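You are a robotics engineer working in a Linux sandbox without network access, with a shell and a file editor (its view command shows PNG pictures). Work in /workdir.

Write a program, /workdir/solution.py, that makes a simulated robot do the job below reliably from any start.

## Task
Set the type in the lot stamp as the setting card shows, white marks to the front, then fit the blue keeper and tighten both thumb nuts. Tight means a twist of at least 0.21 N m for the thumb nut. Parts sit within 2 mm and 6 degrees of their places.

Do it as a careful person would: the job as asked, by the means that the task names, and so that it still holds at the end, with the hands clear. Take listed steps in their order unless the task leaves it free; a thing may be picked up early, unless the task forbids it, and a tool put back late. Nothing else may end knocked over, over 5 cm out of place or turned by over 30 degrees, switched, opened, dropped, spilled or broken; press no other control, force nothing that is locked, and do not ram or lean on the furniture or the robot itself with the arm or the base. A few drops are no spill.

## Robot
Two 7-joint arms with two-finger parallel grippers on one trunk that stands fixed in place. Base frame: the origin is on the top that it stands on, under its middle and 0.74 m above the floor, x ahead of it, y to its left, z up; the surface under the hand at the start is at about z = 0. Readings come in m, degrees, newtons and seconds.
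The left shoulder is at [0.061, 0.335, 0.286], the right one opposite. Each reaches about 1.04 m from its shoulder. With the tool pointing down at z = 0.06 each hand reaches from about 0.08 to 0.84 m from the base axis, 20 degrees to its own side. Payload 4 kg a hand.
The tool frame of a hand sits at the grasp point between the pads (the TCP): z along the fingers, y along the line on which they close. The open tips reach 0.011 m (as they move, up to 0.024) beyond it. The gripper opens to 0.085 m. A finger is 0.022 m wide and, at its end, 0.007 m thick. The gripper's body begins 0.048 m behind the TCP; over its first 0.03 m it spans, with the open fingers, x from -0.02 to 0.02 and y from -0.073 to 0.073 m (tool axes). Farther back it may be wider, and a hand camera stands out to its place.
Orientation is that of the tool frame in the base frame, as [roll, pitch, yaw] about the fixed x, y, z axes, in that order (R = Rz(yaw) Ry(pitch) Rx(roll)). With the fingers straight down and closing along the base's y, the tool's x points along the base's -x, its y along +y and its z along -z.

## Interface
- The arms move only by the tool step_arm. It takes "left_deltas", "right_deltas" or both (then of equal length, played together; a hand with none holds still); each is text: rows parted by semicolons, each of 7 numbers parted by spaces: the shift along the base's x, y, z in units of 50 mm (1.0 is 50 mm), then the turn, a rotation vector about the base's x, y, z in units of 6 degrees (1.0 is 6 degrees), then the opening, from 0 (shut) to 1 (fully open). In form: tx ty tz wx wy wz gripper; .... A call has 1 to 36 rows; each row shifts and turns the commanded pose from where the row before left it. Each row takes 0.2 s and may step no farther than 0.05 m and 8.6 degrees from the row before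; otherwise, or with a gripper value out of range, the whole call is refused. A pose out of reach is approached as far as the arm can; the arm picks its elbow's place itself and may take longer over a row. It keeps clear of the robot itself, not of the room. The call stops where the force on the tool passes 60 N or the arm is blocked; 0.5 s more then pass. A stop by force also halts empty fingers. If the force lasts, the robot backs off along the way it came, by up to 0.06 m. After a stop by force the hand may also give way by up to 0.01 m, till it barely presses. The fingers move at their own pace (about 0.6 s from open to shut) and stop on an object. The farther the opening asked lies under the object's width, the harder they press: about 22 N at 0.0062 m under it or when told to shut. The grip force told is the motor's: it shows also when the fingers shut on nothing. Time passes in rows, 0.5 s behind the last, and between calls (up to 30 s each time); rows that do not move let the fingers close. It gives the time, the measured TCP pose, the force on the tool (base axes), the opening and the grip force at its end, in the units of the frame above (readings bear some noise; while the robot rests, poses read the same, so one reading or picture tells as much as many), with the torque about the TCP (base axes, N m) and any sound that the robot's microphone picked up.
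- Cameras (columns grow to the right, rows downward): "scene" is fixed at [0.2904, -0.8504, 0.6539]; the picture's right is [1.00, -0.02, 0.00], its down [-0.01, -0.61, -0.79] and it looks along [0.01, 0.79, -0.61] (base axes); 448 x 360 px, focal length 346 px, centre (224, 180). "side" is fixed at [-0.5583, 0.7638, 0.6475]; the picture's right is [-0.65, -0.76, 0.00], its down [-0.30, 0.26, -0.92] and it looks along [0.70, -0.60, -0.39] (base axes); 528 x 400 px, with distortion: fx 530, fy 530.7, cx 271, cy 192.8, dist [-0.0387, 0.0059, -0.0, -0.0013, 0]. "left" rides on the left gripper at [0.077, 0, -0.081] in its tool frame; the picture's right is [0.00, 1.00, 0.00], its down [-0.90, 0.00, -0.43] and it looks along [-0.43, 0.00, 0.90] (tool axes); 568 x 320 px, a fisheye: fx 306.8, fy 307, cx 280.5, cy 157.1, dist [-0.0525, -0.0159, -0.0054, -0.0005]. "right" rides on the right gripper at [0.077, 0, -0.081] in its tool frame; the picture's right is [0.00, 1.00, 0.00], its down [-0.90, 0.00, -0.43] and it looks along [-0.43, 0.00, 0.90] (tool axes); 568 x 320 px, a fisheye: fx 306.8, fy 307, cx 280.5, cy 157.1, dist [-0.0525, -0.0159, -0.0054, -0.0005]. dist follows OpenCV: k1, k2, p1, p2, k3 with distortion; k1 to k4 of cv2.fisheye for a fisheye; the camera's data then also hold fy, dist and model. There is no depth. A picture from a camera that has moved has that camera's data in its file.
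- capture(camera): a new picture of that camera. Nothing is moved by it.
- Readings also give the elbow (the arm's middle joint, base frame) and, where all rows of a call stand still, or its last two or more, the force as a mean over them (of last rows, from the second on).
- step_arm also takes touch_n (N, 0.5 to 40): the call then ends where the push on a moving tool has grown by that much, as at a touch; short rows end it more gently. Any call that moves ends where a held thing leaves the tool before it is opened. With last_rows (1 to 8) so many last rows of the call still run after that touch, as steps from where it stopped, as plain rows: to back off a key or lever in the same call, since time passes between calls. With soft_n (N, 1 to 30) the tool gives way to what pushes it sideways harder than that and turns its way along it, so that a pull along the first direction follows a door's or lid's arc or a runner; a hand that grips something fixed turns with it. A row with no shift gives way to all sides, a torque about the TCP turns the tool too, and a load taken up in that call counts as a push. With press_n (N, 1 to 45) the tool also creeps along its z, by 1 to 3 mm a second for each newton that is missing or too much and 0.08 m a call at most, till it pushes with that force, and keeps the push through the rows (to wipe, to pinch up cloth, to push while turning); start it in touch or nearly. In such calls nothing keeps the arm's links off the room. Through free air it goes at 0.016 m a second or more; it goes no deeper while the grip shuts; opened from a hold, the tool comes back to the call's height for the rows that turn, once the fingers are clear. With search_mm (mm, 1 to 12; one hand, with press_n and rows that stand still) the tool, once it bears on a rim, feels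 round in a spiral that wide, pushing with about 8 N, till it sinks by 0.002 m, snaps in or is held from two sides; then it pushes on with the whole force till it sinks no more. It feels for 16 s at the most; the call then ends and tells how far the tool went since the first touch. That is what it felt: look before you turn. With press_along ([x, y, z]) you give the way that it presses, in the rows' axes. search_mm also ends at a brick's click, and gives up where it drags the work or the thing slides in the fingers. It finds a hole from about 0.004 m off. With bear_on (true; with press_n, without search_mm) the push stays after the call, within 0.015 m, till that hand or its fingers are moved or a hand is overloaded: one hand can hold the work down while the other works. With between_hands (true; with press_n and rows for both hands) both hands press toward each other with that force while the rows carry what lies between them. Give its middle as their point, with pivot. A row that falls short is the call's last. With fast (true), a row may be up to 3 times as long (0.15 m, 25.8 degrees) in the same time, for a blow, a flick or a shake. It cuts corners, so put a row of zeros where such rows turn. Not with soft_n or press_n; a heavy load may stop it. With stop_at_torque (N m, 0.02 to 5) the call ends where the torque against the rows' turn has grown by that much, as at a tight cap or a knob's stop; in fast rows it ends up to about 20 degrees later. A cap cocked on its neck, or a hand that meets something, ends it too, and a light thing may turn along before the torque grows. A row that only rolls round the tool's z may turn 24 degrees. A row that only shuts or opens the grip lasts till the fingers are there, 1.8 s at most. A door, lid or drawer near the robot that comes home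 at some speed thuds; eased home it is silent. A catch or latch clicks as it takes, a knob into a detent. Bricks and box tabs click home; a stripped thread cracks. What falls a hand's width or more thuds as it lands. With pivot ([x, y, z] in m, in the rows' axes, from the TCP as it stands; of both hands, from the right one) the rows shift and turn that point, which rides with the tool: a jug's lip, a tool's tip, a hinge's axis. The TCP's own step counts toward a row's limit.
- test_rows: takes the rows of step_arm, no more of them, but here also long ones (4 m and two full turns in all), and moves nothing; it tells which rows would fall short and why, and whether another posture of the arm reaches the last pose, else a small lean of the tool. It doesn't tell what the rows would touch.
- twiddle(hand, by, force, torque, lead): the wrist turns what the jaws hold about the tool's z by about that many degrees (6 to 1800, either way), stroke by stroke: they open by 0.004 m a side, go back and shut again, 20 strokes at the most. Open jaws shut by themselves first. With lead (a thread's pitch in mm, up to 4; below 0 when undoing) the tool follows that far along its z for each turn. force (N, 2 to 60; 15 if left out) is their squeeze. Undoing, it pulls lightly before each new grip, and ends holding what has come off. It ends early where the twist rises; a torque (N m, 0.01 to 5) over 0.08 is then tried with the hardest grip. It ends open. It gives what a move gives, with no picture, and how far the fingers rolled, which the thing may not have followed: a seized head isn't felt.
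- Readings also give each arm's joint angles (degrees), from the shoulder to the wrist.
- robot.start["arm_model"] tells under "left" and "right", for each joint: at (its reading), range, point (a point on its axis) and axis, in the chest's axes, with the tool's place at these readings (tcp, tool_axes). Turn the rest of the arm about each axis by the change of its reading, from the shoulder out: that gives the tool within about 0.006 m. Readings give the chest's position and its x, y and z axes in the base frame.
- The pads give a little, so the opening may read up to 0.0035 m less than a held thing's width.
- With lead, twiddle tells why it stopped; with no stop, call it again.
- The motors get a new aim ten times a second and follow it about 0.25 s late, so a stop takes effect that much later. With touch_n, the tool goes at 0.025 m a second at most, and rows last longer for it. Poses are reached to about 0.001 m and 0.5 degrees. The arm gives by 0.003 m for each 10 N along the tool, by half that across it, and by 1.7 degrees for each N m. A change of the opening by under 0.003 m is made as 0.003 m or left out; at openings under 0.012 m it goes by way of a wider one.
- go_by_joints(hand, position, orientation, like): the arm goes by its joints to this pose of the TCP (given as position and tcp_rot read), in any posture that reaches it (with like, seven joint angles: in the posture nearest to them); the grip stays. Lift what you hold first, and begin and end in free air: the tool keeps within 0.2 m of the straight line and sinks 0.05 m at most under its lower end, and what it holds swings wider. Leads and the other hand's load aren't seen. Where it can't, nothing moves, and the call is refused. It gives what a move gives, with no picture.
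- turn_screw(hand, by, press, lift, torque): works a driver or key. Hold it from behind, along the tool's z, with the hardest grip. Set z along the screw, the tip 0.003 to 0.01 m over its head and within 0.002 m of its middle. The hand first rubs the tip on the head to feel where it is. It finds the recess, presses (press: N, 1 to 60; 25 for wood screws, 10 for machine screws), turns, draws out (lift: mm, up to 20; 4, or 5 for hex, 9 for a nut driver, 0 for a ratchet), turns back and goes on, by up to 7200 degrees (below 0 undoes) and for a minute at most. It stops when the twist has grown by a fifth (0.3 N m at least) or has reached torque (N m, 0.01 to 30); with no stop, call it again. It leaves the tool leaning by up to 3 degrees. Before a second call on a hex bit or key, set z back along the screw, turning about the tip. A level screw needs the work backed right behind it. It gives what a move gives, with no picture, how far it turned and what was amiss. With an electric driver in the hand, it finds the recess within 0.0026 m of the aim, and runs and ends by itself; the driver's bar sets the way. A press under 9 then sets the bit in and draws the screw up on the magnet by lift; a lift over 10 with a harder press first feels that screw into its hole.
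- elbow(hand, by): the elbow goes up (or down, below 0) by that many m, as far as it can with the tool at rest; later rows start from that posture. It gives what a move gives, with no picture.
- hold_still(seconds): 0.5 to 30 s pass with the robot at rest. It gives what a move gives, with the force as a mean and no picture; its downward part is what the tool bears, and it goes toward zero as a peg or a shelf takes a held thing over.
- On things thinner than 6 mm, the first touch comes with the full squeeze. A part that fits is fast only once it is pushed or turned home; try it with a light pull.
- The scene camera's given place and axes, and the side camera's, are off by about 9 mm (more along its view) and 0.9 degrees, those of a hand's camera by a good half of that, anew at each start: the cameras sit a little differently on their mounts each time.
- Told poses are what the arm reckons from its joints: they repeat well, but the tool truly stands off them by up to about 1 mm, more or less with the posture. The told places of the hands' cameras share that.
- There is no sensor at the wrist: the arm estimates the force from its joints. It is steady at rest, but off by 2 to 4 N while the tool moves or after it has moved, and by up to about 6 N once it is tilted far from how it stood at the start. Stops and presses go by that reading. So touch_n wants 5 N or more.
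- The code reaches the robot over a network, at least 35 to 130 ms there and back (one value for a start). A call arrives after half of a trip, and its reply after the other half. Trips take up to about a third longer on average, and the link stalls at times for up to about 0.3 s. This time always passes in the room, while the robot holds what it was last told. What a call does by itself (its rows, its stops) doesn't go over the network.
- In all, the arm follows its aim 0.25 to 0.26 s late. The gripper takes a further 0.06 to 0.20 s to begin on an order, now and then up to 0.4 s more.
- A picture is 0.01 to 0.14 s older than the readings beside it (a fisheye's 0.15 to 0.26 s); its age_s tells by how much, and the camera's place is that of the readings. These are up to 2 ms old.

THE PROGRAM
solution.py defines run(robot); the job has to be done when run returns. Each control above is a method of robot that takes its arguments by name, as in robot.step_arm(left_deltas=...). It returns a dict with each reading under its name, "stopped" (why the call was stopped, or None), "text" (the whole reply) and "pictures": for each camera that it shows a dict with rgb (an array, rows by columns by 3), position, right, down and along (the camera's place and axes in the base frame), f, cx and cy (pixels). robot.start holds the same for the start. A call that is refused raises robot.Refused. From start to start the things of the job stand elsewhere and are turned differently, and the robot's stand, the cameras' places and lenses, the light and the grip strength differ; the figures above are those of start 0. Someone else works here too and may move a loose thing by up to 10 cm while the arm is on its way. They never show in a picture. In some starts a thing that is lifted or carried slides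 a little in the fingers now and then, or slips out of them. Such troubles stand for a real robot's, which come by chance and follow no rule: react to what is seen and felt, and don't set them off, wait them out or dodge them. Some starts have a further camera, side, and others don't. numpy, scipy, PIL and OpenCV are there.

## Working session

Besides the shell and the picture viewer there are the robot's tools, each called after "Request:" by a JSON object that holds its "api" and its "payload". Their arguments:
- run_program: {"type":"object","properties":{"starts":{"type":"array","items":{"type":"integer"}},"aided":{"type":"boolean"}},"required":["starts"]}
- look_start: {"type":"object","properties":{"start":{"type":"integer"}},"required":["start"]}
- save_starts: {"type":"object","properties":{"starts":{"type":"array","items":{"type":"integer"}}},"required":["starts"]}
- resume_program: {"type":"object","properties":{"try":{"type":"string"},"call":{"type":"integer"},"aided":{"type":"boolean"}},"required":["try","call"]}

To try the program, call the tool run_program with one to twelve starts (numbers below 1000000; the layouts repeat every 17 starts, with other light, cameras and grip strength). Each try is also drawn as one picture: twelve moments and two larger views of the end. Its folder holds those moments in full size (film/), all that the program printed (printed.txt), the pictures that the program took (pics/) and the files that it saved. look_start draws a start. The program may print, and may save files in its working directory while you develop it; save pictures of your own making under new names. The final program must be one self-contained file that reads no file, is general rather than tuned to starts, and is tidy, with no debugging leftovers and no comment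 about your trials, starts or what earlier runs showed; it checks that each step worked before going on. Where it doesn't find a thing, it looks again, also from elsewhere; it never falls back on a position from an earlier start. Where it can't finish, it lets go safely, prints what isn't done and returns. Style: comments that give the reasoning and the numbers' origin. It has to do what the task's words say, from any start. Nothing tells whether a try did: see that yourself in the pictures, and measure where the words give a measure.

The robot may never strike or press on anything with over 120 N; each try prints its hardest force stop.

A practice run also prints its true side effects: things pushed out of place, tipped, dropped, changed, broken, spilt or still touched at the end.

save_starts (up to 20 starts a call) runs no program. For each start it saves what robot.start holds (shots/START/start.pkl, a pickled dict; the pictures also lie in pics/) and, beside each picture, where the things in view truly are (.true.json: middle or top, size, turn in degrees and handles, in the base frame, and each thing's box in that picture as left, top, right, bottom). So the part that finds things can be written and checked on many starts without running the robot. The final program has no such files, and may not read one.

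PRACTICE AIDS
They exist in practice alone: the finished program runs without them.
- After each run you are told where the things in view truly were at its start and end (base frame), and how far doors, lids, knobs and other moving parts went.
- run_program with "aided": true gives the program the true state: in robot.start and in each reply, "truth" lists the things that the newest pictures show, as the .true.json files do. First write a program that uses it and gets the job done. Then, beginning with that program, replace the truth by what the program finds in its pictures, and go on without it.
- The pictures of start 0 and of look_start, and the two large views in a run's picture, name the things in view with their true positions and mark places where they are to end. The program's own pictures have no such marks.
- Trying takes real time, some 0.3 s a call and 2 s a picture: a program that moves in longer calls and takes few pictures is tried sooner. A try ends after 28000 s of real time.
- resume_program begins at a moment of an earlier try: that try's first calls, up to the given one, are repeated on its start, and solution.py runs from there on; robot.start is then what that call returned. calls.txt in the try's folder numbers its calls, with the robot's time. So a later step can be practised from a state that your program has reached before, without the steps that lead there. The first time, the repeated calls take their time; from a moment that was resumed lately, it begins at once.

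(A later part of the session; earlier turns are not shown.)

Request:
{"api": "run_program", "payload": {"starts": [78,95,112,129,146,163,79,96,113,69,72,80]}}

```text
start 78: the program ran to its end; ended at 2507 s after 1116 calls; force stops 0; side effects: none; picture: runs/055_start78/film.png
truly, at the start (base frame, m): letter p type middle [0.224, -0.066, 0.027], turned -135.0 degrees; figure seven type middle [0.678, 0.388, 0.027], turned -135.0 degrees; brass spacer middle [0.09, -0.063, 0.017], turned -131.0 degrees; figure two type middle [0.571, 0.436, 0.027], turned -135.0 degrees; figure five type middle [0.482, 0.347, 0.027], turned -135.0 degrees; figure four type middle [0.511, 0.377, 0.027], turned -135.0 degrees; figure three type middle [0.541, 0.406, 0.027], turned -135.0 degrees; brass spacer middle [0.12, -0.08, 0.01], turned 40.0 degrees; letter g type middle [0.589, 0.299, 0.027], turned -135.0 degrees; letter r type middle [0.194, -0.096, 0.027], turned -135.0 degrees; letter k type middle [0.254, -0.036, 0.027], turned -135.0 degrees; figure one type middle [0.6, 0.466, 0.027], turned -135.0 degrees; keeper plate middle [0.268, 0.386, 0.004], turned 9.0 degrees; thumb nut middle [0.211, 0.074, 0.008], turned -155.0 degrees; thumb nut middle [0.123, 0.069, 0.008], turned 55.0 degrees; setting card middle [0.49, -0.034, 0.133], turned -131.0 degrees
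truly, at the end (base frame, m): letter p type middle [0.319, 0.071, 0.039], turned -135.0 degrees; figure seven type middle [0.331, 0.084, 0.039], turned -135.0 degrees; brass spacer middle [0.343, 0.096, 0.037], turned 45.0 degrees; figure two type middle [0.356, 0.108, 0.039], turned -135.0 degrees; figure five type middle [0.367, 0.12, 0.039], turned -136.0 degrees; figure four type middle [0.38, 0.132, 0.039], turned -135.0 degrees; figure three type middle [0.391, 0.144, 0.039], turned -136.0 degrees; brass spacer middle [0.403, 0.156, 0.037], turned -135.0 degrees; letter g type middle [0.415, 0.167, 0.039], turned -135.0 degrees; letter r type middle [0.427, 0.18, 0.039], turned -134.0 degrees; letter k type middle [0.439, 0.192, 0.039], turned -135.0 degrees; figure one type middle [0.451, 0.204, 0.039], turned -135.0 degrees; keeper plate middle [0.386, 0.138, 0.05], turned -135.0 degrees; thumb nut middle [0.299, 0.052, 0.062], turned 41.0 degrees; thumb nut middle [0.472, 0.224, 0.062], turned -115.0 degrees; type chase middle [0.385, 0.138, 0.033], turned -135.0 degrees
Trying again for pocket 2: the piece of type has slipped out of the fingers.
Trying again for pocket 2: the piece of type is not in its place.
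Trying again for pocket 5: the right arm finds no way to [0.302 0.196 0.15 ].
Trying again for pocket 5: the right arm finds no way to [0.302 0.195 0.15 ].
While freeing the hand: the spacer has slipped out of the fingers.
Trying again for pocket 5: the spacer has slipped out of the fingers.
Trying again for pocket 5: the spacer has slipped.
Trying again for pocket 5: the spacer has slipped out of the fingers.
Trying again for pocket 10: the spacer has slipped out of the fingers.
Trying again for pocket 10: the spacer has slipped out of the fingers.
Trying again for pocket 10: the fingers did not close on the spacer.
The stamp is set, the keeper is on and both nuts are tight.

start 95: the program ran to its end; ended at 2201 s after 994 calls; force stops 0; side effects: none; picture: runs/055_start95/film.png
truly, at the start (base frame, m): letter p type middle [0.224, -0.066, 0.027], turned -135.0 degrees; figure seven type middle [0.678, 0.388, 0.027], turned -135.0 degrees; brass spacer middle [0.09, -0.063, 0.017], turned -131.0 degrees; figure two type middle [0.571, 0.436, 0.027], turned -135.0 degrees; figure five type middle [0.482, 0.347, 0.027], turned -135.0 degrees; figure four type middle [0.511, 0.377, 0.027], turned -135.0 degrees; figure three type middle [0.541, 0.406, 0.027], turned -135.0 degrees; brass spacer middle [0.12, -0.08, 0.01], turned 40.0 degrees; letter g type middle [0.589, 0.299, 0.027], turned -135.0 degrees; letter r type middle [0.194, -0.096, 0.027], turned -135.0 degrees; letter k type middle [0.254, -0.036, 0.027], turned -135.0 degrees; figure one type middle [0.6, 0.466, 0.027], turned -135.0 degrees; keeper plate middle [0.268, 0.386, 0.004], turned 9.0 degrees; thumb nut middle [0.211, 0.074, 0.008], turned -155.0 degrees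; thumb nut middle [0.123, 0.069, 0.008], turned 55.0 degrees; setting card middle [0.49, -0.034, 0.133], turned -131.0 degrees
truly, at the end (base frame, m): letter p type middle [0.319, 0.072, 0.039], turned -135.0 degrees; figure seven type middle [0.332, 0.084, 0.039], turned -135.0 degrees; brass spacer middle [0.343, 0.096, 0.037], turned -135.0 degrees; figure two type middle [0.356, 0.108, 0.039], turned -135.0 degrees; figure five type middle [0.368, 0.12, 0.039], turned -135.0 degrees; figure four type middle [0.38, 0.132, 0.039], turned -135.0 degrees; figure three type middle [0.392, 0.144, 0.039], turned -135.0 degrees; brass spacer middle [0.403, 0.156, 0.037], turned 45.0 degrees; letter g type middle [0.416, 0.168, 0.039], turned -135.0 degrees; letter r type middle [0.427, 0.18, 0.039], turned -135.0 degrees; letter k type middle [0.44, 0.192, 0.039], turned -135.0 degrees; figure one type middle [0.451, 0.204, 0.039], turned -135.0 degrees; keeper plate middle [0.385, 0.139, 0.05], turned -135.0 degrees; thumb nut middle [0.299, 0.052, 0.062], turned 45.0 degrees; thumb nut middle [0.472, 0.224, 0.062], turned -99.0 degrees; type chase middle [0.385, 0.138, 0.033], turned -135.0 degrees
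Trying again for pocket 3: the piece of type has slipped out of the fingers.
Trying again for pocket 5: the right arm finds no way to [0.316 0.181 0.15 ].
Trying again for pocket 5: the right arm finds no way to [0.301 0.195 0.15 ].
Trying again for pocket 6: the piece of type has slipped out of the fingers.
Trying again for pocket 9: the piece of type has slipped out of the fingers.
The stamp is set, the keeper is on and both nuts are tight.

start 112: the program ran to its end; ended at 1938 s after 877 calls; force stops 0; side effects: none; picture: runs/055_start112/film.png
truly, at the start (base frame, m): letter p type middle [0.224, -0.066, 0.027], turned -135.0 degrees; figure seven type middle [0.678, 0.388, 0.027], turned -135.0 degrees; brass spacer middle [0.09, -0.063, 0.017], turned -131.0 degrees; figure two type middle [0.571, 0.436, 0.027], turned -135.0 degrees; figure five type middle [0.482, 0.347, 0.027], turned -135.0 degrees; figure four type middle [0.511, 0.377, 0.027], turned -135.0 degrees; figure three type middle [0.541, 0.406, 0.027], turned -135.0 degrees; brass spacer middle [0.12, -0.08, 0.01], turned 40.0 degrees; letter g type middle [0.589, 0.299, 0.027], turned -135.0 degrees; letter r type middle [0.194, -0.096, 0.027], turned -135.0 degrees; letter k type middle [0.254, -0.036, 0.027], turned -135.0 degrees; figure one type middle [0.6, 0.466, 0.027], turned -135.0 degrees; keeper plate middle [0.268, 0.386, 0.004], turned 9.0 degrees; thumb nut middle [0.211, 0.074, 0.008], turned -155.0 degrees; thumb nut middle [0.123, 0.069, 0.008], turned 55.0 degrees; setting card middle [0.49, -0.034, 0.133], turned -131.0 degrees
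truly, at the end (base frame, m): letter p type middle [0.319, 0.072, 0.039], turned -135.0 degrees; figure seven type middle [0.331, 0.084, 0.039], turned -135.0 degrees; brass spacer middle [0.404, 0.156, 0.037], turned -135.0 degrees; figure two type middle [0.355, 0.107, 0.039], turned -135.0 degrees; figure five type middle [0.368, 0.12, 0.039], turned -135.0 degrees; figure four type middle [0.38, 0.132, 0.039], turned -135.0 degrees; figure three type middle [0.391, 0.144, 0.039], turned -135.0 degrees; brass spacer middle [0.343, 0.096, 0.037], turned 45.0 degrees; letter g type middle [0.416, 0.168, 0.039], turned -135.0 degrees; letter r type middle [0.428, 0.18, 0.039], turned -135.0 degrees; letter k type middle [0.44, 0.191, 0.039], turned -135.0 degrees; figure one type middle [0.452, 0.204, 0.039], turned -135.0 degrees; keeper plate middle [0.386, 0.138, 0.05], turned 45.0 degrees; thumb nut middle [0.299, 0.052, 0.062], turned 53.0 degrees; thumb nut middle [0.472, 0.224, 0.062], turned -110.0 degrees; type chase middle [0.385, 0.138, 0.033], turned -135.0 degrees
Trying again for pocket 7: the piece of type has slipped.
Trying again for pocket 9: the piece of type has slipped.
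Trying again for pocket 10: the right arm finds no way to [0.302 0.196 0.15 ].
Trying again for pocket 10: the spacer does not come free.
Trying again for pocket 10: the right arm finds no way to [0.302 0.196 0.15 ].
Trying again for the keeper: the keeper has slipped out of the fingers.
The stamp is set, the keeper is on and both nuts are tight.

start 129: the program ran to its end; ended at 1574 s after 666 calls; force stops 0; side effects: none; picture: runs/055_start129/film.png
truly, at the start (base frame, m): letter p type middle [0.224, -0.066, 0.027], turned -135.0 degrees; figure seven type middle [0.678, 0.388, 0.027], turned -135.0 degrees; brass spacer middle [0.09, -0.063, 0.017], turned -131.0 degrees; figure two type middle [0.571, 0.436, 0.027], turned -135.0 degrees; figure five type middle [0.482, 0.347, 0.027], turned -135.0 degrees; figure four type middle [0.511, 0.377, 0.027], turned -135.0 degrees; figure three type middle [0.541, 0.406, 0.027], turned -135.0 degrees; brass spacer middle [0.12, -0.08, 0.01], turned 40.0 degrees; letter g type middle [0.589, 0.299, 0.027], turned -135.0 degrees; letter r type middle [0.194, -0.096, 0.027], turned -135.0 degrees; letter k type middle [0.254, -0.036, 0.027], turned -135.0 degrees; figure one type middle [0.6, 0.466, 0.027], turned -135.0 degrees; keeper plate middle [0.268, 0.386, 0.004], turned 9.0 degrees; thumb nut middle [0.211, 0.074, 0.008], turned -155.0 degrees; thumb nut middle [0.123, 0.069, 0.008], turned 55.0 degrees; setting card middle [0.49, -0.034, 0.133], turned -131.0 degrees
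truly, at the end (base frame, m): letter p type middle [0.319, 0.072, 0.039], turned -135.0 degrees; figure seven type middle [0.332, 0.084, 0.039], turned -135.0 degrees; brass spacer middle [0.404, 0.156, 0.037], turned -135.0 degrees; figure two type middle [0.355, 0.108, 0.039], turned -136.0 degrees; figure five type middle [0.368, 0.12, 0.039], turned -136.0 degrees; figure four type middle [0.379, 0.132, 0.039], turned -135.0 degrees; figure three type middle [0.391, 0.144, 0.039], turned -135.0 degrees; brass spacer middle [0.343, 0.096, 0.037], turned 45.0 degrees; letter g type middle [0.416, 0.168, 0.039], turned -135.0 degrees; letter r type middle [0.428, 0.18, 0.039], turned -136.0 degrees; letter k type middle [0.44, 0.192, 0.039], turned -135.0 degrees; figure one type middle [0.452, 0.204, 0.039], turned -135.0 degrees; keeper plate middle [0.386, 0.138, 0.05], turned -135.0 degrees; thumb nut middle [0.299, 0.052, 0.062], turned 41.0 degrees; thumb nut middle [0.472, 0.224, 0.062], turned -100.0 degrees; type chase middle [0.385, 0.138, 0.033], turned -135.0 degrees
Trying again for pocket 10: the fingers did not close on the spacer.
The stamp is set, the keeper is on and both nuts are tight.

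start 146: the program ran to its end; ended at 1726 s after 740 calls; force stops 0; side effects: none; picture: runs/055_start146/film.png
truly, at the start (base frame, m): letter p type middle [0.224, -0.066, 0.027], turned -135.0 degrees; figure seven type middle [0.678, 0.388, 0.027], turned -135.0 degrees; brass spacer middle [0.09, -0.063, 0.017], turned -131.0 degrees; figure two type middle [0.571, 0.436, 0.027], turned -135.0 degrees; figure five type middle [0.482, 0.347, 0.027], turned -135.0 degrees; figure four type middle [0.511, 0.377, 0.027], turned -135.0 degrees; figure three type middle [0.541, 0.406, 0.027], turned -135.0 degrees; brass spacer middle [0.12, -0.08, 0.01], turned 40.0 degrees; letter g type middle [0.589, 0.299, 0.027], turned -135.0 degrees; letter r type middle [0.194, -0.096, 0.027], turned -135.0 degrees; letter k type middle [0.254, -0.036, 0.027], turned -135.0 degrees; figure one type middle [0.6, 0.466, 0.027], turned -135.0 degrees; keeper plate middle [0.268, 0.386, 0.004], turned 9.0 degrees; thumb nut middle [0.211, 0.074, 0.008], turned -155.0 degrees; thumb nut middle [0.123, 0.069, 0.008], turned 55.0 degrees; setting card middle [0.49, -0.034, 0.133], turned -131.0 degrees
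truly, at the end (base frame, m): letter p type middle [0.32, 0.072, 0.039], turned -135.0 degrees; figure seven type middle [0.332, 0.084, 0.039], turned -135.0 degrees; brass spacer middle [0.403, 0.156, 0.037], turned 45.0 degrees; figure two type middle [0.356, 0.108, 0.039], turned -135.0 degrees; figure five type middle [0.367, 0.12, 0.039], turned -135.0 degrees; figure four type middle [0.379, 0.132, 0.039], turned -135.0 degrees; figure three type middle [0.391, 0.143, 0.039], turned -135.0 degrees; brass spacer middle [0.343, 0.096, 0.037], turned 45.0 degrees; letter g type middle [0.416, 0.168, 0.039], turned -135.0 degrees; letter r type middle [0.428, 0.18, 0.039], turned -135.0 degrees; letter k type middle [0.44, 0.192, 0.039], turned -135.0 degrees; figure one type middle [0.452, 0.204, 0.039], turned -135.0 degrees; keeper plate middle [0.386, 0.138, 0.05], turned -135.0 degrees; thumb nut middle [0.299, 0.052, 0.062], turned 37.0 degrees; thumb nut middle [0.472, 0.224, 0.062], turned -111.0 degrees; type chase middle [0.385, 0.138, 0.033], turned -135.0 degrees
Trying again for pocket 10: the right arm finds no way to [0.302 0.195 0.15 ].
Trying again for pocket 10: the right arm finds no way to [0.302 0.194 0.15 ].
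The stamp is set, the keeper is on and both nuts are tight.

start 163: the program ran to its end; ended at 2126 s after 861 calls; force stops 0; side effects: none; picture: runs/055_start163/film.png
truly, at the start (base frame, m): letter p type middle [0.224, -0.066, 0.027], turned -135.0 degrees; figure seven type middle [0.678, 0.388, 0.027], turned -135.0 degrees; brass spacer middle [0.09, -0.063, 0.017], turned -131.0 degrees; figure two type middle [0.571, 0.436, 0.027], turned -135.0 degrees; figure five type middle [0.482, 0.347, 0.027], turned -135.0 degrees; figure four type middle [0.511, 0.377, 0.027], turned -135.0 degrees; figure three type middle [0.541, 0.406, 0.027], turned -135.0 degrees; brass spacer middle [0.12, -0.08, 0.01], turned 40.0 degrees; letter g type middle [0.589, 0.299, 0.027], turned -135.0 degrees; letter r type middle [0.194, -0.096, 0.027], turned -135.0 degrees; letter k type middle [0.254, -0.036, 0.027], turned -135.0 degrees; figure one type middle [0.6, 0.466, 0.027], turned -135.0 degrees; keeper plate middle [0.268, 0.386, 0.004], turned 9.0 degrees; thumb nut middle [0.211, 0.074, 0.008], turned -155.0 degrees; thumb nut middle [0.123, 0.069, 0.008], turned 55.0 degrees; setting card middle [0.49, -0.034, 0.133], turned -131.0 degrees
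truly, at the end (base frame, m): letter p type middle [0.319, 0.072, 0.039], turned -135.0 degrees; figure seven type middle [0.331, 0.084, 0.039], turned -135.0 degrees; brass spacer middle [0.404, 0.156, 0.037], turned 45.0 degrees; figure two type middle [0.356, 0.108, 0.039], turned -135.0 degrees; figure five type middle [0.368, 0.12, 0.039], turned -135.0 degrees; figure four type middle [0.38, 0.132, 0.039], turned -135.0 degrees; figure three type middle [0.391, 0.144, 0.039], turned -135.0 degrees; brass spacer middle [0.343, 0.096, 0.037], turned 45.0 degrees; letter g type middle [0.416, 0.168, 0.039], turned -135.0 degrees; letter r type middle [0.427, 0.18, 0.039], turned -135.0 degrees; letter k type middle [0.44, 0.192, 0.039], turned -135.0 degrees; figure one type middle [0.452, 0.204, 0.039], turned -135.0 degrees; keeper plate middle [0.386, 0.138, 0.05], turned -135.0 degrees; thumb nut middle [0.299, 0.052, 0.062], turned 143.0 degrees; thumb nut middle [0.472, 0.224, 0.062], turned -101.0 degrees; type chase middle [0.385, 0.138, 0.033], turned -135.0 degrees
Trying again for pocket 10: the right arm finds no way to [0.316 0.182 0.15 ].
Trying again for pocket 10: the right arm finds no way to [0.302 0.195 0.15 ].
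Trying again for the right thumb nut: the fingers did not close on the thumb nut.
The stamp is set, the keeper is on and both nuts are tight.

start 79: the program ran to its end; ended at 1763 s after 750 calls; force stops 0; side effects: none; picture: runs/055_start79/film.png
truly, at the start (base frame, m): letter p type middle [0.405, -0.388, 0.027], turned -90.0 degrees; figure seven type middle [0.405, 0.254, 0.027], turned -90.0 degrees; brass spacer middle [0.264, -0.252, 0.014], turned -168.0 degrees; figure two type middle [0.295, 0.212, 0.027], turned -90.0 degrees; figure five type middle [0.295, 0.086, 0.027], turned -90.0 degrees; figure four type middle [0.295, 0.128, 0.027], turned -90.0 degrees; figure three type middle [0.295, 0.17, 0.027], turned -90.0 degrees; brass spacer middle [0.455, -0.308, 0.017], turned -28.0 degrees; letter g type middle [0.405, 0.128, 0.027], turned -90.0 degrees; letter r type middle [0.405, -0.43, 0.027], turned -90.0 degrees; letter k type middle [0.405, -0.346, 0.027], turned -90.0 degrees; figure one type middle [0.295, 0.254, 0.027], turned -90.0 degrees; keeper plate middle [0.257, -0.187, 0.004], turned -78.0 degrees; thumb nut middle [0.171, -0.243, 0.008], turned -98.0 degrees; thumb nut middle [0.207, -0.43, 0.008], turned -86.0 degrees; letter j type middle [0.405, 0.086, 0.027], turned -90.0 degrees
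truly, at the end (base frame, m): letter p type middle [0.376, -0.223, 0.039], turned -90.0 degrees; figure seven type middle [0.375, -0.206, 0.039], turned -90.0 degrees; brass spacer middle [0.375, -0.105, 0.037], turned 90.0 degrees; figure two type middle [0.375, -0.172, 0.039], turned -90.0 degrees; figure five type middle [0.375, -0.156, 0.039], turned -90.0 degrees; figure four type middle [0.375, -0.138, 0.039], turned -89.0 degrees; figure three type middle [0.375, -0.121, 0.039], turned -90.0 degrees; brass spacer middle [0.375, -0.189, 0.037], turned 90.0 degrees; letter g type middle [0.375, -0.087, 0.039], turned -90.0 degrees; letter r type middle [0.375, -0.07, 0.039], turned -89.0 degrees; letter k type middle [0.375, -0.053, 0.039], turned -90.0 degrees; figure one type middle [0.375, -0.036, 0.039], turned -91.0 degrees; keeper plate middle [0.375, -0.129, 0.05], turned 90.0 degrees; thumb nut middle [0.375, -0.008, 0.062], turned -40.0 degrees; thumb nut middle [0.375, -0.252, 0.062], turned 156.0 degrees; type chase middle [0.375, -0.13, 0.033], turned -90.0 degrees
Trying again for the left thumb nut: the thumb nut has slipped out of the fingers.
   REFUSED go_by_joints it found no way there; nothing moved
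Trying again for the left thumb nut: the left arm finds no way to [ 0.235 -0.105  0.15 ].
While freeing the hand: the left arm finds no way to [ 0.234 -0.104  0.15 ].
The stamp is set, the keeper is on and both nuts are tight.

start 96: the program ran to its end; ended at 1978 s after 920 calls; force stops 0; side effects: ls type c tipped; ls type c was pushed out of place; picture: runs/055_start96/film.png
truly, at the start (base frame, m): letter p type middle [0.405, -0.388, 0.027], turned -90.0 degrees; figure seven type middle [0.405, 0.254, 0.027], turned -90.0 degrees; brass spacer middle [0.264, -0.254, 0.014], turned -168.0 degrees; figure two type middle [0.295, 0.212, 0.027], turned -90.0 degrees; figure five type middle [0.295, 0.086, 0.027], turned -90.0 degrees; figure four type middle [0.295, 0.128, 0.027], turned -90.0 degrees; figure three type middle [0.295, 0.17, 0.027], turned -90.0 degrees; brass spacer middle [0.455, -0.308, 0.017], turned -28.0 degrees; letter g type middle [0.405, 0.128, 0.027], turned -90.0 degrees; letter r type middle [0.405, -0.43, 0.027], turned -90.0 degrees; letter k type middle [0.405, -0.346, 0.027], turned -90.0 degrees; figure one type middle [0.295, 0.254, 0.027], turned -90.0 degrees; keeper plate middle [0.257, -0.187, 0.004], turned -78.0 degrees; thumb nut middle [0.171, -0.244, 0.008], turned -98.0 degrees; thumb nut middle [0.207, -0.431, 0.008], turned -86.0 degrees; setting card middle [0.589, -0.101, 0.133], turned -92.0 degrees
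truly, at the end (base frame, m): letter p type middle [0.375, -0.223, 0.039], turned -90.0 degrees; figure seven type middle [0.375, -0.207, 0.039], turned -90.0 degrees; brass spacer middle [0.375, -0.104, 0.037], turned 90.0 degrees; figure two type middle [0.375, -0.173, 0.039], turned -90.0 degrees; figure five type middle [0.375, -0.156, 0.039], turned -90.0 degrees; figure four type middle [0.375, -0.138, 0.039], turned -90.0 degrees; figure three type middle [0.375, -0.121, 0.039], turned -90.0 degrees; brass spacer middle [0.375, -0.19, 0.037], turned 90.0 degrees; letter g type middle [0.375, -0.087, 0.039], turned -91.0 degrees; letter r type middle [0.375, -0.071, 0.039], turned -91.0 degrees; letter k type middle [0.375, -0.053, 0.039], turned -90.0 degrees; figure one type middle [0.375, -0.036, 0.039], turned -90.0 degrees; keeper plate middle [0.375, -0.13, 0.05], turned 90.0 degrees; thumb nut middle [0.375, -0.252, 0.062], turned 170.0 degrees; thumb nut middle [0.375, -0.008, 0.062], turned 39.0 degrees; type chase middle [0.375, -0.13, 0.033], turned -90.0 degrees
Trying again for pocket 6: the piece of type has slipped.
Trying again for pocket 11: the piece of type has slipped out of the fingers.
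Trying again for pocket 11: the piece of type has slipped out of the fingers.
Trying again for pocket 11: the piece of type has slipped out of the fingers.
Trying again for pocket 11: the piece of type has slipped.
Trying again for the left thumb nut: the thumb nut has slipped out of the fingers.
Trying again for the right thumb nut: the thumb nut has slipped out of the fingers.
The stamp is set, the keeper is on and both nuts are tight.

start 113: the program ran to its end; ended at 1515 s after 634 calls; force stops 0; side effects: none; picture: runs/055_start113/film.png
truly, at the start (base frame, m): letter p type middle [0.405, -0.388, 0.027], turned -90.0 degrees; figure seven type middle [0.405, 0.254, 0.027], turned -90.0 degrees; brass spacer middle [0.265, -0.254, 0.014], turned -167.0 degrees; figure two type middle [0.295, 0.212, 0.027], turned -90.0 degrees; figure five type middle [0.295, 0.086, 0.027], turned -90.0 degrees; figure four type middle [0.295, 0.128, 0.027], turned -90.0 degrees; figure three type middle [0.295, 0.17, 0.027], turned -90.0 degrees; brass spacer middle [0.455, -0.308, 0.017], turned -28.0 degrees; letter g type middle [0.405, 0.128, 0.027], turned -90.0 degrees; letter r type middle [0.405, -0.43, 0.027], turned -90.0 degrees; letter k type middle [0.405, -0.346, 0.027], turned -90.0 degrees; figure one type middle [0.295, 0.254, 0.027], turned -90.0 degrees; keeper plate middle [0.257, -0.187, 0.004], turned -78.0 degrees; thumb nut middle [0.171, -0.243, 0.008], turned -98.0 degrees; thumb nut middle [0.207, -0.43, 0.008], turned -86.0 degrees; setting card middle [0.589, -0.101, 0.133], turned -92.0 degrees
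truly, at the end (base frame, m): letter p type middle [0.375, -0.223, 0.039], turned -91.0 degrees; figure seven type middle [0.375, -0.207, 0.039], turned -90.0 degrees; brass spacer middle [0.375, -0.104, 0.037], turned 91.0 degrees; figure two type middle [0.375, -0.172, 0.039], turned -90.0 degrees; figure five type middle [0.375, -0.155, 0.039], turned -88.0 degrees; figure four type middle [0.375, -0.138, 0.039], turned -90.0 degrees; figure three type middle [0.375, -0.122, 0.039], turned -90.0 degrees; brass spacer middle [0.375, -0.189, 0.037], turned 90.0 degrees; letter g type middle [0.375, -0.087, 0.039], turned -90.0 degrees; letter r type middle [0.375, -0.07, 0.039], turned -91.0 degrees; letter k type middle [0.375, -0.053, 0.039], turned -90.0 degrees; figure one type middle [0.375, -0.036, 0.039], turned -90.0 degrees; keeper plate middle [0.375, -0.129, 0.05], turned 90.0 degrees; thumb nut middle [0.375, -0.008, 0.062], turned 63.0 degrees; thumb nut middle [0.375, -0.252, 0.062], turned 155.0 degrees; type chase middle [0.375, -0.13, 0.033], turned -90.0 degrees
The stamp is set, the keeper is on and both nuts are tight.

start 69: the program ran to its end; ended at 1324 s after 581 calls; force stops 0; side effects: none; picture: runs/055_start69/film.png
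truly, at the start (base frame, m): letter p type middle [0.355, -0.238, 0.027], turned -90.0 degrees; figure seven type middle [0.355, 0.404, 0.027], turned -90.0 degrees; brass spacer middle [0.273, -0.47, 0.017], turned 72.0 degrees; figure two type middle [0.245, 0.362, 0.027], turned -90.0 degrees; figure five type middle [0.245, 0.236, 0.027], turned -90.0 degrees; figure four type middle [0.245, 0.278, 0.027], turned -90.0 degrees; figure three type middle [0.245, 0.32, 0.027], turned -90.0 degrees; brass spacer middle [0.163, -0.267, 0.017], turned -56.0 degrees; letter g type middle [0.355, 0.278, 0.027], turned -90.0 degrees; letter r type middle [0.355, -0.28, 0.027], turned -90.0 degrees; letter k type middle [0.355, -0.196, 0.027], turned -90.0 degrees; figure one type middle [0.245, 0.404, 0.027], turned -90.0 degrees; keeper plate middle [0.142, 0.067, 0.004], turned 72.0 degrees; thumb nut middle [0.183, -0.113, 0.008], turned -79.0 degrees; thumb nut middle [0.231, -0.308, 0.008], turned 155.0 degrees; setting card middle [0.555, -0.096, 0.133], turned -91.0 degrees
truly, at the end (base frame, m): letter p type middle [0.325, -0.073, 0.039], turned -90.0 degrees; figure seven type middle [0.325, -0.056, 0.039], turned -89.0 degrees; brass spacer middle [0.325, 0.046, 0.037], turned 90.0 degrees; figure two type middle [0.325, -0.022, 0.039], turned -89.0 degrees; figure five type middle [0.325, -0.005, 0.039], turned -90.0 degrees; figure four type middle [0.325, 0.012, 0.039], turned -90.0 degrees; figure three type middle [0.325, 0.029, 0.039], turned -90.0 degrees; brass spacer middle [0.325, -0.039, 0.037], turned -90.0 degrees; letter g type middle [0.325, 0.063, 0.039], turned -90.0 degrees; letter r type middle [0.325, 0.08, 0.039], turned -91.0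 degrees; letter k type middle [0.325, 0.097, 0.039], turned -90.0 degrees; figure one type middle [0.325, 0.114, 0.039], turned -90.0 degrees; keeper plate middle [0.325, 0.021, 0.05], turned -90.0 degrees; thumb nut middle [0.325, 0.142, 0.062], turned 172.0 degrees; thumb nut middle [0.325, -0.102, 0.062], turned 35.0 degrees; type chase middle [0.325, 0.02, 0.033], turned -90.0 degrees
The stamp is set, the keeper is on and both nuts are tight.

start 72: the program ran to its end; ended at 1407 s after 604 calls; force stops 0; side effects: none; picture: runs/055_start72/film.png
truly, at the start (base frame, m): letter p type middle [0.355, -0.238, 0.027], turned -90.0 degrees; figure seven type middle [0.355, 0.404, 0.027], turned -90.0 degrees; brass spacer middle [0.204, -0.197, 0.017], turned 75.0 degrees; figure two type middle [0.245, 0.362, 0.027], turned -90.0 degrees; figure five type middle [0.245, 0.236, 0.027], turned -90.0 degrees; figure four type middle [0.245, 0.278, 0.027], turned -90.0 degrees; figure three type middle [0.245, 0.32, 0.027], turned -90.0 degrees; brass spacer middle [0.202, -0.316, 0.017], turned 81.0 degrees; letter g type middle [0.355, 0.278, 0.027], turned -90.0 degrees; letter r type middle [0.355, -0.28, 0.027], turned -90.0 degrees; letter k type middle [0.355, -0.196, 0.027], turned -90.0 degrees; figure one type middle [0.245, 0.404, 0.027], turned -90.0 degrees; keeper plate middle [0.127, -0.087, 0.004], turned 100.0 degrees; thumb nut middle [0.26, -0.137, 0.008], turned -98.0 degrees; thumb nut middle [0.267, -0.26, 0.008], turned 0.0 degrees; setting card middle [0.526, 0.009, 0.133], turned -92.0 degrees
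truly, at the end (base frame, m): letter p type middle [0.324, -0.073, 0.039], turned -90.0 degrees; figure seven type middle [0.324, -0.057, 0.039], turned -90.0 degrees; brass spacer middle [0.324, -0.04, 0.037], turned -90.0 degrees; figure two type middle [0.324, -0.023, 0.039], turned -90.0 degrees; figure five type middle [0.325, -0.006, 0.039], turned -90.0 degrees; figure four type middle [0.324, 0.011, 0.039], turned -90.0 degrees; figure three type middle [0.324, 0.028, 0.039], turned -90.0 degrees; brass spacer middle [0.325, 0.046, 0.037], turned -91.0 degrees; letter g type middle [0.324, 0.062, 0.039], turned -90.0 degrees; letter r type middle [0.324, 0.08, 0.039], turned -90.0 degrees; letter k type middle [0.324, 0.097, 0.039], turned -90.0 degrees; figure one type middle [0.324, 0.113, 0.039], turned -90.0 degrees; keeper plate middle [0.324, 0.02, 0.05], turned 90.0 degrees; thumb nut middle [0.325, -0.102, 0.062], turned 150.0 degrees; thumb nut middle [0.324, 0.142, 0.062], turned -118.0 degrees; type chase middle [0.325, 0.02, 0.033], turned -90.0 degrees
The stamp is set, the keeper is on and both nuts are tight.

start 80: the program ran to its end; ended at 1349 s after 576 calls; force stops 0; side effects: none; picture: runs/055_start80/film.png
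truly, at the start (base frame, m): letter p type middle [0.355, -0.388, 0.027], turned -90.0 degrees; figure seven type middle [0.355, 0.254, 0.027], turned -90.0 degrees; brass spacer middle [0.448, -0.362, 0.017], turned -30.0 degrees; figure two type middle [0.245, 0.212, 0.027], turned -90.0 degrees; figure five type middle [0.245, 0.086, 0.027], turned -90.0 degrees; figure four type middle [0.245, 0.128, 0.027], turned -90.0 degrees; figure three type middle [0.245, 0.17, 0.027], turned -90.0 degrees; brass spacer middle [0.289, -0.546, 0.017], turned 105.0 degrees; letter g type middle [0.355, 0.128, 0.027], turned -90.0 degrees; letter r type middle [0.355, -0.43, 0.027], turned -90.0 degrees; letter k type middle [0.355, -0.346, 0.027], turned -90.0 degrees; figure one type middle [0.245, 0.254, 0.027], turned -90.0 degrees; keeper plate middle [0.165, -0.11, 0.004], turned -71.0 degrees; thumb nut middle [0.141, -0.287, 0.008], turned -118.0 degrees; thumb nut middle [0.217, -0.463, 0.008], turned -82.0 degrees; setting card middle [0.569, -0.12, 0.133], turned -93.0 degrees
truly, at the end (base frame, m): letter p type middle [0.325, -0.223, 0.039], turned -91.0 degrees; figure seven type middle [0.325, -0.207, 0.039], turned -90.0 degrees; brass spacer middle [0.325, -0.105, 0.037], turned 90.0 degrees; figure two type middle [0.325, -0.173, 0.039], turned -91.0 degrees; figure five type middle [0.325, -0.156, 0.039], turned -90.0 degrees; figure four type middle [0.325, -0.139, 0.039], turned -90.0 degrees; figure three type middle [0.325, -0.122, 0.039], turned -90.0 degrees; brass spacer middle [0.325, -0.19, 0.037], turned 90.0 degrees; letter g type middle [0.325, -0.088, 0.039], turned -90.0 degrees; letter r type middle [0.325, -0.071, 0.039], turned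 -90.0 degrees; letter k type middle [0.325, -0.054, 0.039], turned -90.0 degrees; figure one type middle [0.325, -0.037, 0.039], turned -90.0 degrees; keeper plate middle [0.325, -0.13, 0.05], turned 90.0 degrees; thumb nut middle [0.325, -0.008, 0.062], turned 122.0 degrees; thumb nut middle [0.325, -0.252, 0.062], turned 162.0 degrees; type chase middle [0.325, -0.13, 0.033], turned -90.0 degrees
The stamp is set, the keeper is on and both nuts are tight.
```

```bash
cd /workdir; awk '/pocket 11/{f=1} f' runs/055_start96/trace.txt | head -120 | cut -c1-190
```

```text
 711.0 #432 next_move == pocket 11 piece of type left 0/0 
 716.3 #436 confirm True (-383.4 30.7 8.0|2.6 0.0) sup 0.67 like 0.82
 721.3 #440 confirm True (-383.6 30.5 8.0|2.4 0.0) sup 0.72 like 0.89
 725.8 #443 lift TROUBLE the piece of type has slipped out of the fingers
 725.8 #443 >>> Trying again for pocket 11: the piece of type has slipped out of the fingers.
 729.1 #446 free_hand 
 735.7 #450 locate_chase sup 0.91 0.90 0.90 0.90 (375.3, -129.6, -89.82)
 744.2 #454 confirm False (-383.5 30.2 8.0|0.7 0.0) sup 0.33 like 
 749.3 #458 look_down [-0.43  0.    0.  ]
 752.6 #462 look_down [-0.33  0.06  0.  ]
 752.6 #462 sightings n=2 0.47(-325 30 35) 0.46(-380 45 35) 0.20(-605 285 60) 0.18(-625 320 12) 0.16(-605 245 60)
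 764.3 #470 recognise TYPE n=2 cov 0.48 sup 0.37 (-333.0 32.8 3.2|-177.9 28.1)
 783.4 #476 recognise TYPE n=3 cov 0.47 sup 0.51 (-334.0 30.1 2.8|177.6 31.6)
 798.3 #480 recognise TYPE n=4 cov 0.48 sup 0.44 (-333.8 30.2 2.9|177.0 31.1)
 821.8 #488 recognise TYPE n=2 cov 0.95 sup 0.90 (-388.7 46.9 23.0|123.8 90.0)
 840.1 #494 recognise TYPE n=3 cov 0.92 sup 0.92 (-388.5 46.9 23.0|123.8 90.0)
 840.1 #494 relocate 
 840.1 #494 recover 
 840.1 #494 next_move == pocket 11 piece of type left 0/0 DETOUR
 855.8 #498 confirm True (-388.3 47.1 23.0|123.6 90.0) sup 0.98 like 1.00
 860.0 #502 confirm True (-388.7 46.9 23.0|124.0 90.0) sup 0.83 like 1.00
 864.4 #505 lift hold (13.1 0.0 -24.0|0.0 -90.0 -0.0) w 20.2
 865.6 #506 put_down TROUBLE the piece of type has slipped out of the fingers
 865.6 #506 >>> Trying again for pocket 11: the piece of type has slipped out of the fingers.
 868.9 #509 free_hand 
 879.9 #514 locate_chase sup 0.91 0.92 0.92 0.92 (375.4, -129.8, -89.83)
 886.6 #518 look_down [-0.42  0.01  0.  ]
 889.9 #519 call left elbow  
 893.1 #523 look_down [-0.32  0.07  0.  ]
 893.1 #523 sightings n=2 0.49(-320 30 12) 0.47(-460 35 12) 0.22(-605 300 60) 0.18(-625 325 12) 0.16(75 5 60)
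 904.2 #531 recognise TYPE n=2 cov 0.46 sup 0.45 (-332.9 31.3 43.9|2.0 146.7)
 922.5 #536 recognise TYPE n=3 cov 0.38 sup 0.54 (-327.8 30.9 38.0|-5.5 180.0)
 937.2 #540 recognise TYPE n=4 cov 0.45 sup 0.48 (-314.9 30.3 36.3|176.6 149.8)
 960.5 #548 recognise TYPE n=2 cov 0.93 sup 0.81 (-450.6 49.0 7.0|11.0 90.0)
 960.5 #548 relocate 
 960.5 #548 recover 
 960.5 #548 next_move == pocket 11 piece of type left 0/0 DETOUR
 981.2 #552 confirm True (-450.4 49.0 7.0|11.1 90.0) sup 0.95 like 1.00
 985.9 #556 confirm True (-450.8 48.9 7.0|11.9 90.0) sup 0.59 like 1.00
 990.7 #559 lift hold (12.0 0.0 -19.1|0.0 -90.0 -0.0) w 20.2
1005.0 #566 put_down 
1005.0 #566 next_move == pocket 11 piece of type right 30/60 DETOUR
1026.0 #574 confirm True (-179.2 -160.0 7.0|0.2 90.0) sup 0.98 like 0.99
1030.7 #578 confirm True (-179.0 -160.4 7.0|-0.4 90.0) sup 0.88 like 0.97
1035.3 #581 lift hold (-16.6 0.0 -33.8|-89.9 0.0 -156.0) w 20.2
1042.4 #585 put_down TROUBLE the piece of type has slipped out of the fingers
1042.4 #585 >>> Trying again for pocket 11: the piece of type has slipped out of the fingers.
1046.1 #588 free_hand 
1051.1 #592 locate_chase sup 0.93 0.93 0.93 0.93 (374.5, -130.4, -90.04)
1056.7 #596 look_down [-0.21 -0.25  0.  ]
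1059.9 #600 look_down [-0.11 -0.19  0.  ]
1059.9 #600 sightings n=2 0.42(-160 -220 35) 0.37(-310 5 60) 0.35(-325 40 12) 0.32(-190 25 12) 0.17(-185 -5 60)
1071.6 #608 recognise TYPE n=2 cov 0.57 sup 0.91 (-159.7 -218.9 0.0|-88.5 0.0)
1071.6 #608 relocate 
1071.6 #608 recover 
1083.9 #612 look_at_front right 0.69
1083.9 #612 confirm True (-159.6 -218.6 0.0|-88.9 0.0) sup 0.84 like 1.00
1083.9 #612 find_front (-159.6 -218.6 0.0|91.1 0.0) 0.17 False
1083.9 #612 next_move == pocket 11 piece of type right 8/8 
1089.6 #616 confirm True (-160.0 -219.1 0.0|89.6 0.0) sup 0.80 like 0.82
1094.6 #620 confirm True (-159.9 -219.3 0.0|89.3 0.0) sup 0.80 like 0.89
1097.4 #622 lift TROUBLE the piece of type has slipped
1097.4 #622 >>> Trying again for pocket 11: the piece of type has slipped.
1104.0 #627 free_hand 
1113.2 #631 locate_chase sup 0.95 0.95 0.95 0.95 (374.5, -130.5, -89.98)
1119.9 #635 confirm True (-159.6 -219.4 0.0|89.1 0.0) sup 0.99 like 0.95
1119.9 #635 recover 
1119.9 #635 next_move == pocket 11 piece of type right 8/8 
1122.9 #636 call right elbow  
1142.2 #640 call right go_by_joints  
1146.3 #644 confirm True (-159.6 -219.7 0.0|88.3 0.0) sup 0.87 like 0.82
1151.3 #648 confirm True (-159.4 -219.5 0.0|88.4 0.0) sup 0.92 like 0.88
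1155.7 #651 lift hold (-0.5 -0.0 -40.9|-0.0 -7.8 0.0) w 20.2
1161.8 #655 sight_load (76.0 -0.6 84.2|0.3 0.2) hold (-0.5 -0.5 -40.9|0.0 -7.8 0.0) sup  like 0.91
1161.8 #655 sight_seat sup 0.89 0.70 0.71 0.61 chase (373.9, -129.3, -90.15)
1164.8 #658 sight_load (76.5 0.2 36.4|-0.0 0.1) hold (-0.7 -0.5 -41.0|0.0 -7.8 0.0) sup  like 0.89
1164.8 #658 sight_seat sup 0.56 0.56 0.21 0.74 chase (374.1, -129.5, -90.15)
1168.0 #659 insert (76.8 -0.3 19.7|-0.1 0.1) F [0.3, 1.3, 0.5]
1172.0 #663 confirm True (77.0 -0.1 20.0|0.1 0.0) sup 0.90 like 0.90
1172.0 #663 next_move == pocket 12 piece of type right 0/0 
1175.8 #667 confirm True (258.1 30.6 8.0|-0.4 0.0) sup 0.80 like 0.79
1180.9 #671 confirm True (258.4 30.8 8.0|0.2 0.0) sup 0.88 like 0.88
1185.4 #674 lift hold (-2.8 -0.0 -39.1|-0.0 0.0 -0.0) w 20.2
1190.0 #678 sight_load (93.9 -0.8 85.6|0.1 0.2) hold (-2.8 -0.5 -39.1|0.0 0.0 -0.0) sup  like 0.91
1190.0 #678 sight_seat sup 0.97 0.98 0.97 0.98 chase (374.1, -129.5, -90.1)
1192.9 #681 sight_load (93.8 0.1 36.6|0.1 0.1) hold (-2.5 -0.5 -39.1|-0.0 0.0 -0.0) sup  like 0.88
1192.9 #681 sight_seat sup 0.82 0.81 0.16 0.79 chase (374.2, -129.7, -90.05)
1196.0 #682 insert (93.7 -0.2 20.1|0.1 0.1) F [-0.5, 2.8, 0.9]
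1199.9 #686 confirm True (93.8 0.1 20.0|0.0 0.0) sup 0.83 like 0.88
1211.6 #691 locate_chase sup 0.88 0.88 0.88 0.88 (374.7, -130.5, -90.08)
1211.6 #691 check_row 0.80/0.13 0.83/0.14 0.85/0.14 0.90/0.14 0.94/0.14 0.92/0.14 0.92/0.14 0.88/0.14 0.73/0.13 0.80/0.13
1215.8 #695 locate_chase sup 0.86 0.85 0.87 0.86 (374.5, -130.3, -89.99)
1215.8 #695 next_move == the keeper keeper right 10/10 
1222.3 #699 confirm True (57.8 -117.7 0.0|-167.9 0.0) sup 0.85 like 0.97
1226.7 #703 confirm True (57.8 -117.7 0.0|-167.9 0.0) sup 0.91 like 0.95
1231.5 #706 lift hold (0.7 -0.0 -25.4|-0.0 -9.9 0.0) w 43.9
1240.1 #710 sight_load (-0.6 0.1 99.7|-0.0 0.3) hold (0.7 -0.3 -25.4|-0.0 -9.8 -0.1) sup 0.82 like 0.93
1240.1 #710 sight_seat sup  chase (374.5, -130.3, -89.99)
1242.5 #713 sight_load (0.3 -0.2 70.7|-0.1 0.2) hold (0.8 -0.3 -25.4|-0.0 -9.6 -0.1) sup 0.89 like 0.95
1242.5 #713 sight_seat sup  chase (374.5, -130.3, -89.99)
1246.6 #714 insert (-0.7 -0.1 46.2|-0.1 0.2) F [0.9, 0.1, -3.4]
1250.4 #718 confirm True (-0.3 0.0 46.0|0.0 0.0) sup 1.00 like 0.99
1250.4 #718 next_move == the left thumb nut thumb nut right 15/15 DETOUR
1269.4 #723 confirm True (299.0 -167.8 0.0|97.6 0.0) sup 1.00 0.54 like 0.92
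1274.0 #727 confirm True (299.2 -167.9 0.0|97.6 0.0) sup 0.81 0.30 like 0.98
1278.5 #730 lift hold (2.4 -0.0 -28.5|-15.8 9.1 -119.2) w 28.1
1285.1 #733 put_down TROUBLE the thumb nut has slipped out of the fingers
1285.1 #733 >>> Trying again for the left thumb nut: the thumb nut has slipped out of the fingers.
1288.3 #736 free_hand 
1295.7 #740 locate_chase sup 0.99 0.99 0.99 0.99 (374.8, -130.8, -89.87)
1301.5 #744 look_down [ 0.14 -0.1   0.  ]
1304.7 #748 look_down [ 0.24 -0.04  0.  ]
1304.7 #748 sightings n=2 0.44(205 -75 35)
1328.4 #758 recognise NUT n=2 cov 0.91 sup 1.00 (207.6 -75.1 0.0|95.7 0.0)
1328.4 #758 relocate 
1328.4 #758 recover 
1328.4 #758 next_move == the left thumb nut thumb nut left 0/0 
1340.3 #759 call right elbow  
1362.8 #766 confirm True (207.3 -73.6 0.0|95.7 0.0) sup 0.86 0.48 like 0.98
1367.2 #770 confirm True (207.4 -74.2 0.0|95.7 0.0) sup 0.95 0.20 like 0.97
```

View /workdir/runs/055_start96/film.png

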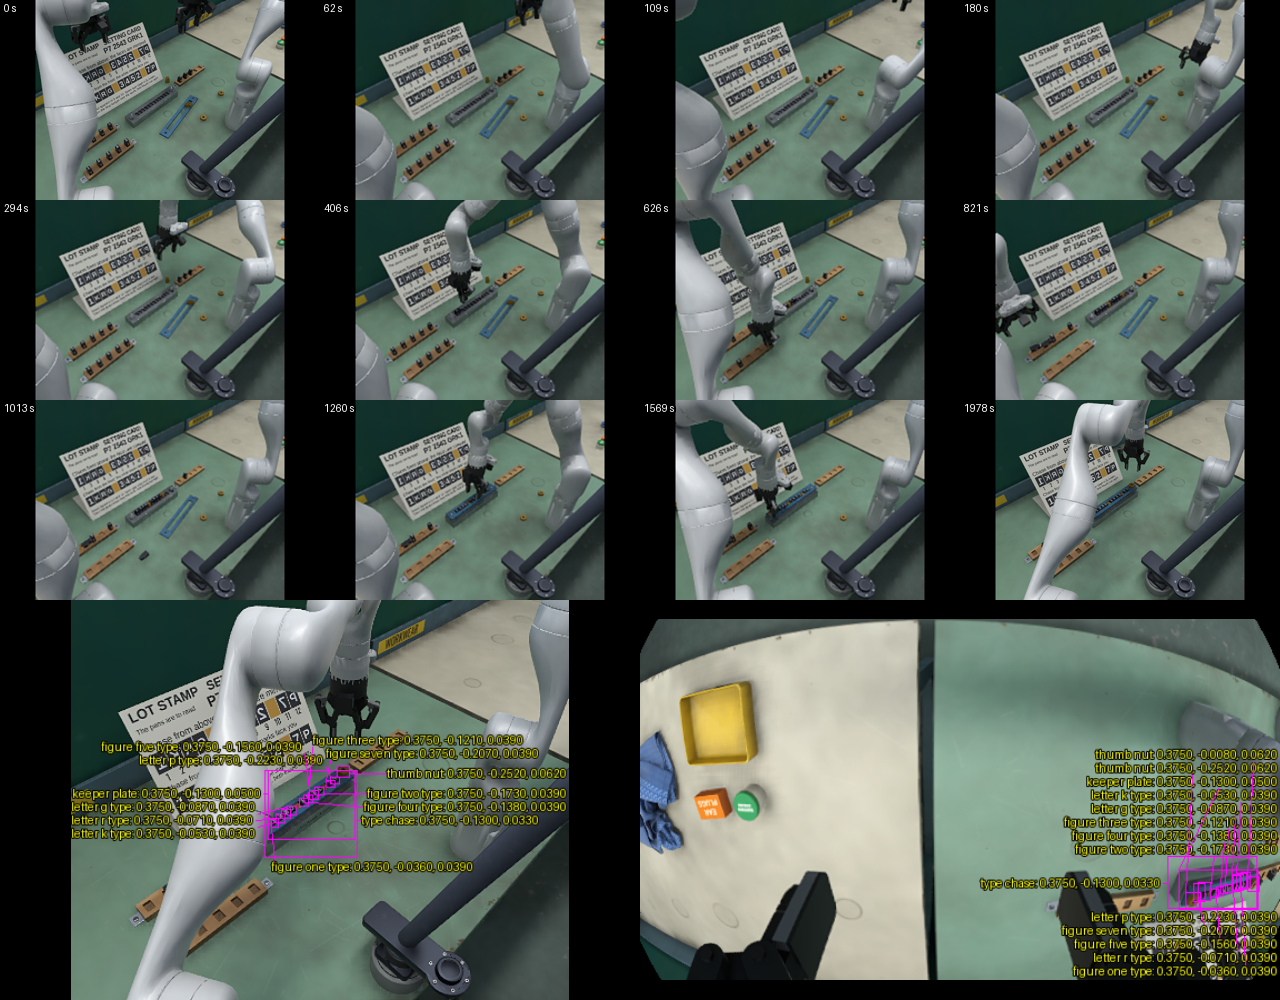

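```bash
cd /workdir && ls runs/055_start96/pics | awk -F_ '$1>=436 && $1<=550' | grep png | tr '\n' ' '; cat show.py | head -30; cd runs/055_start96/pics; python3 /workdir/show.py /workdir/m.png 1 3 $(ls | awk -F_ '$1==440||$1==454||$1==466||$1==470||$1==476||$1==480||$1==527||$1==531||$1==536' | grep png)
```

```text
436_left.png 444_left.png 447_left.png 453_left.png 457_left.png 461_left.png 469_left.png 472_left.png 478_left.png 482_left.png 486_left.png 497_left.png 501_left.png 505_left.png 509_left.png 513_left.png 517_left.png 524_left.png 528_left.png 532_left.png 537_left.png 543_left.png 547_left.png import cv2,sys,pickle,numpy as np
def load(f):
    if f.endswith('.pkl'): return pickle.load(open(f,'rb'))[0]['rgb'][...,::-1]
    return cv2.imread(f)
out=sys.argv[1]; sc=float(sys.argv[2]); cols=int(sys.argv[3])
ims=[cv2.resize(np.ascontiguousarray(load(f)[::-1,::-1]),None,fx=sc,fy=sc,interpolation=cv2.INTER_CUBIC) for f in sys.argv[4:]]
while len(ims)%cols: ims.append(ims[0]*0)
cv2.imwrite(out,np.vstack([np.hstack(ims[i:i+cols]) for i in range(0,len(ims),cols)]))Traceback (most recent call last):
  File "/workdir/show.py", line 8, in <module>
    cv2.imwrite(out,np.vstack([np.hstack(ims[i:i+cols]) for i in range(0,len(ims),cols)]))
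                    ~~~~~~~~~^^^^^^^^^^^^^^^^^^^^^^^^^^^^^^^^^^^^^^^^^^^^^^^^^^^^^^^^^^^^
    return _nx.concatenate(arrs, 0, dtype=dtype, casting=casting)
           ~~~~~~~~~~~~~~~^^^^^^^^^^^^^^^^^^^^^^^^^^^^^^^^^^^^^^^
ValueError: need at least one array to concatenate
```

View /workdir/m.png

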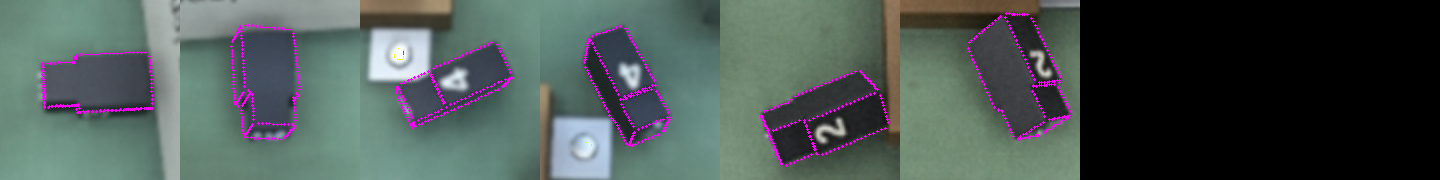

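```bash
cd /workdir/runs/055_start96/pics; python3 /workdir/show.py /workdir/m.png 0.9 3 436_left.png 447_left.png 457_left.png 469_left.png 472_left.png 478_left.png 497_left.png 501_left.png 524_left.png
```

```text
(no output)
```

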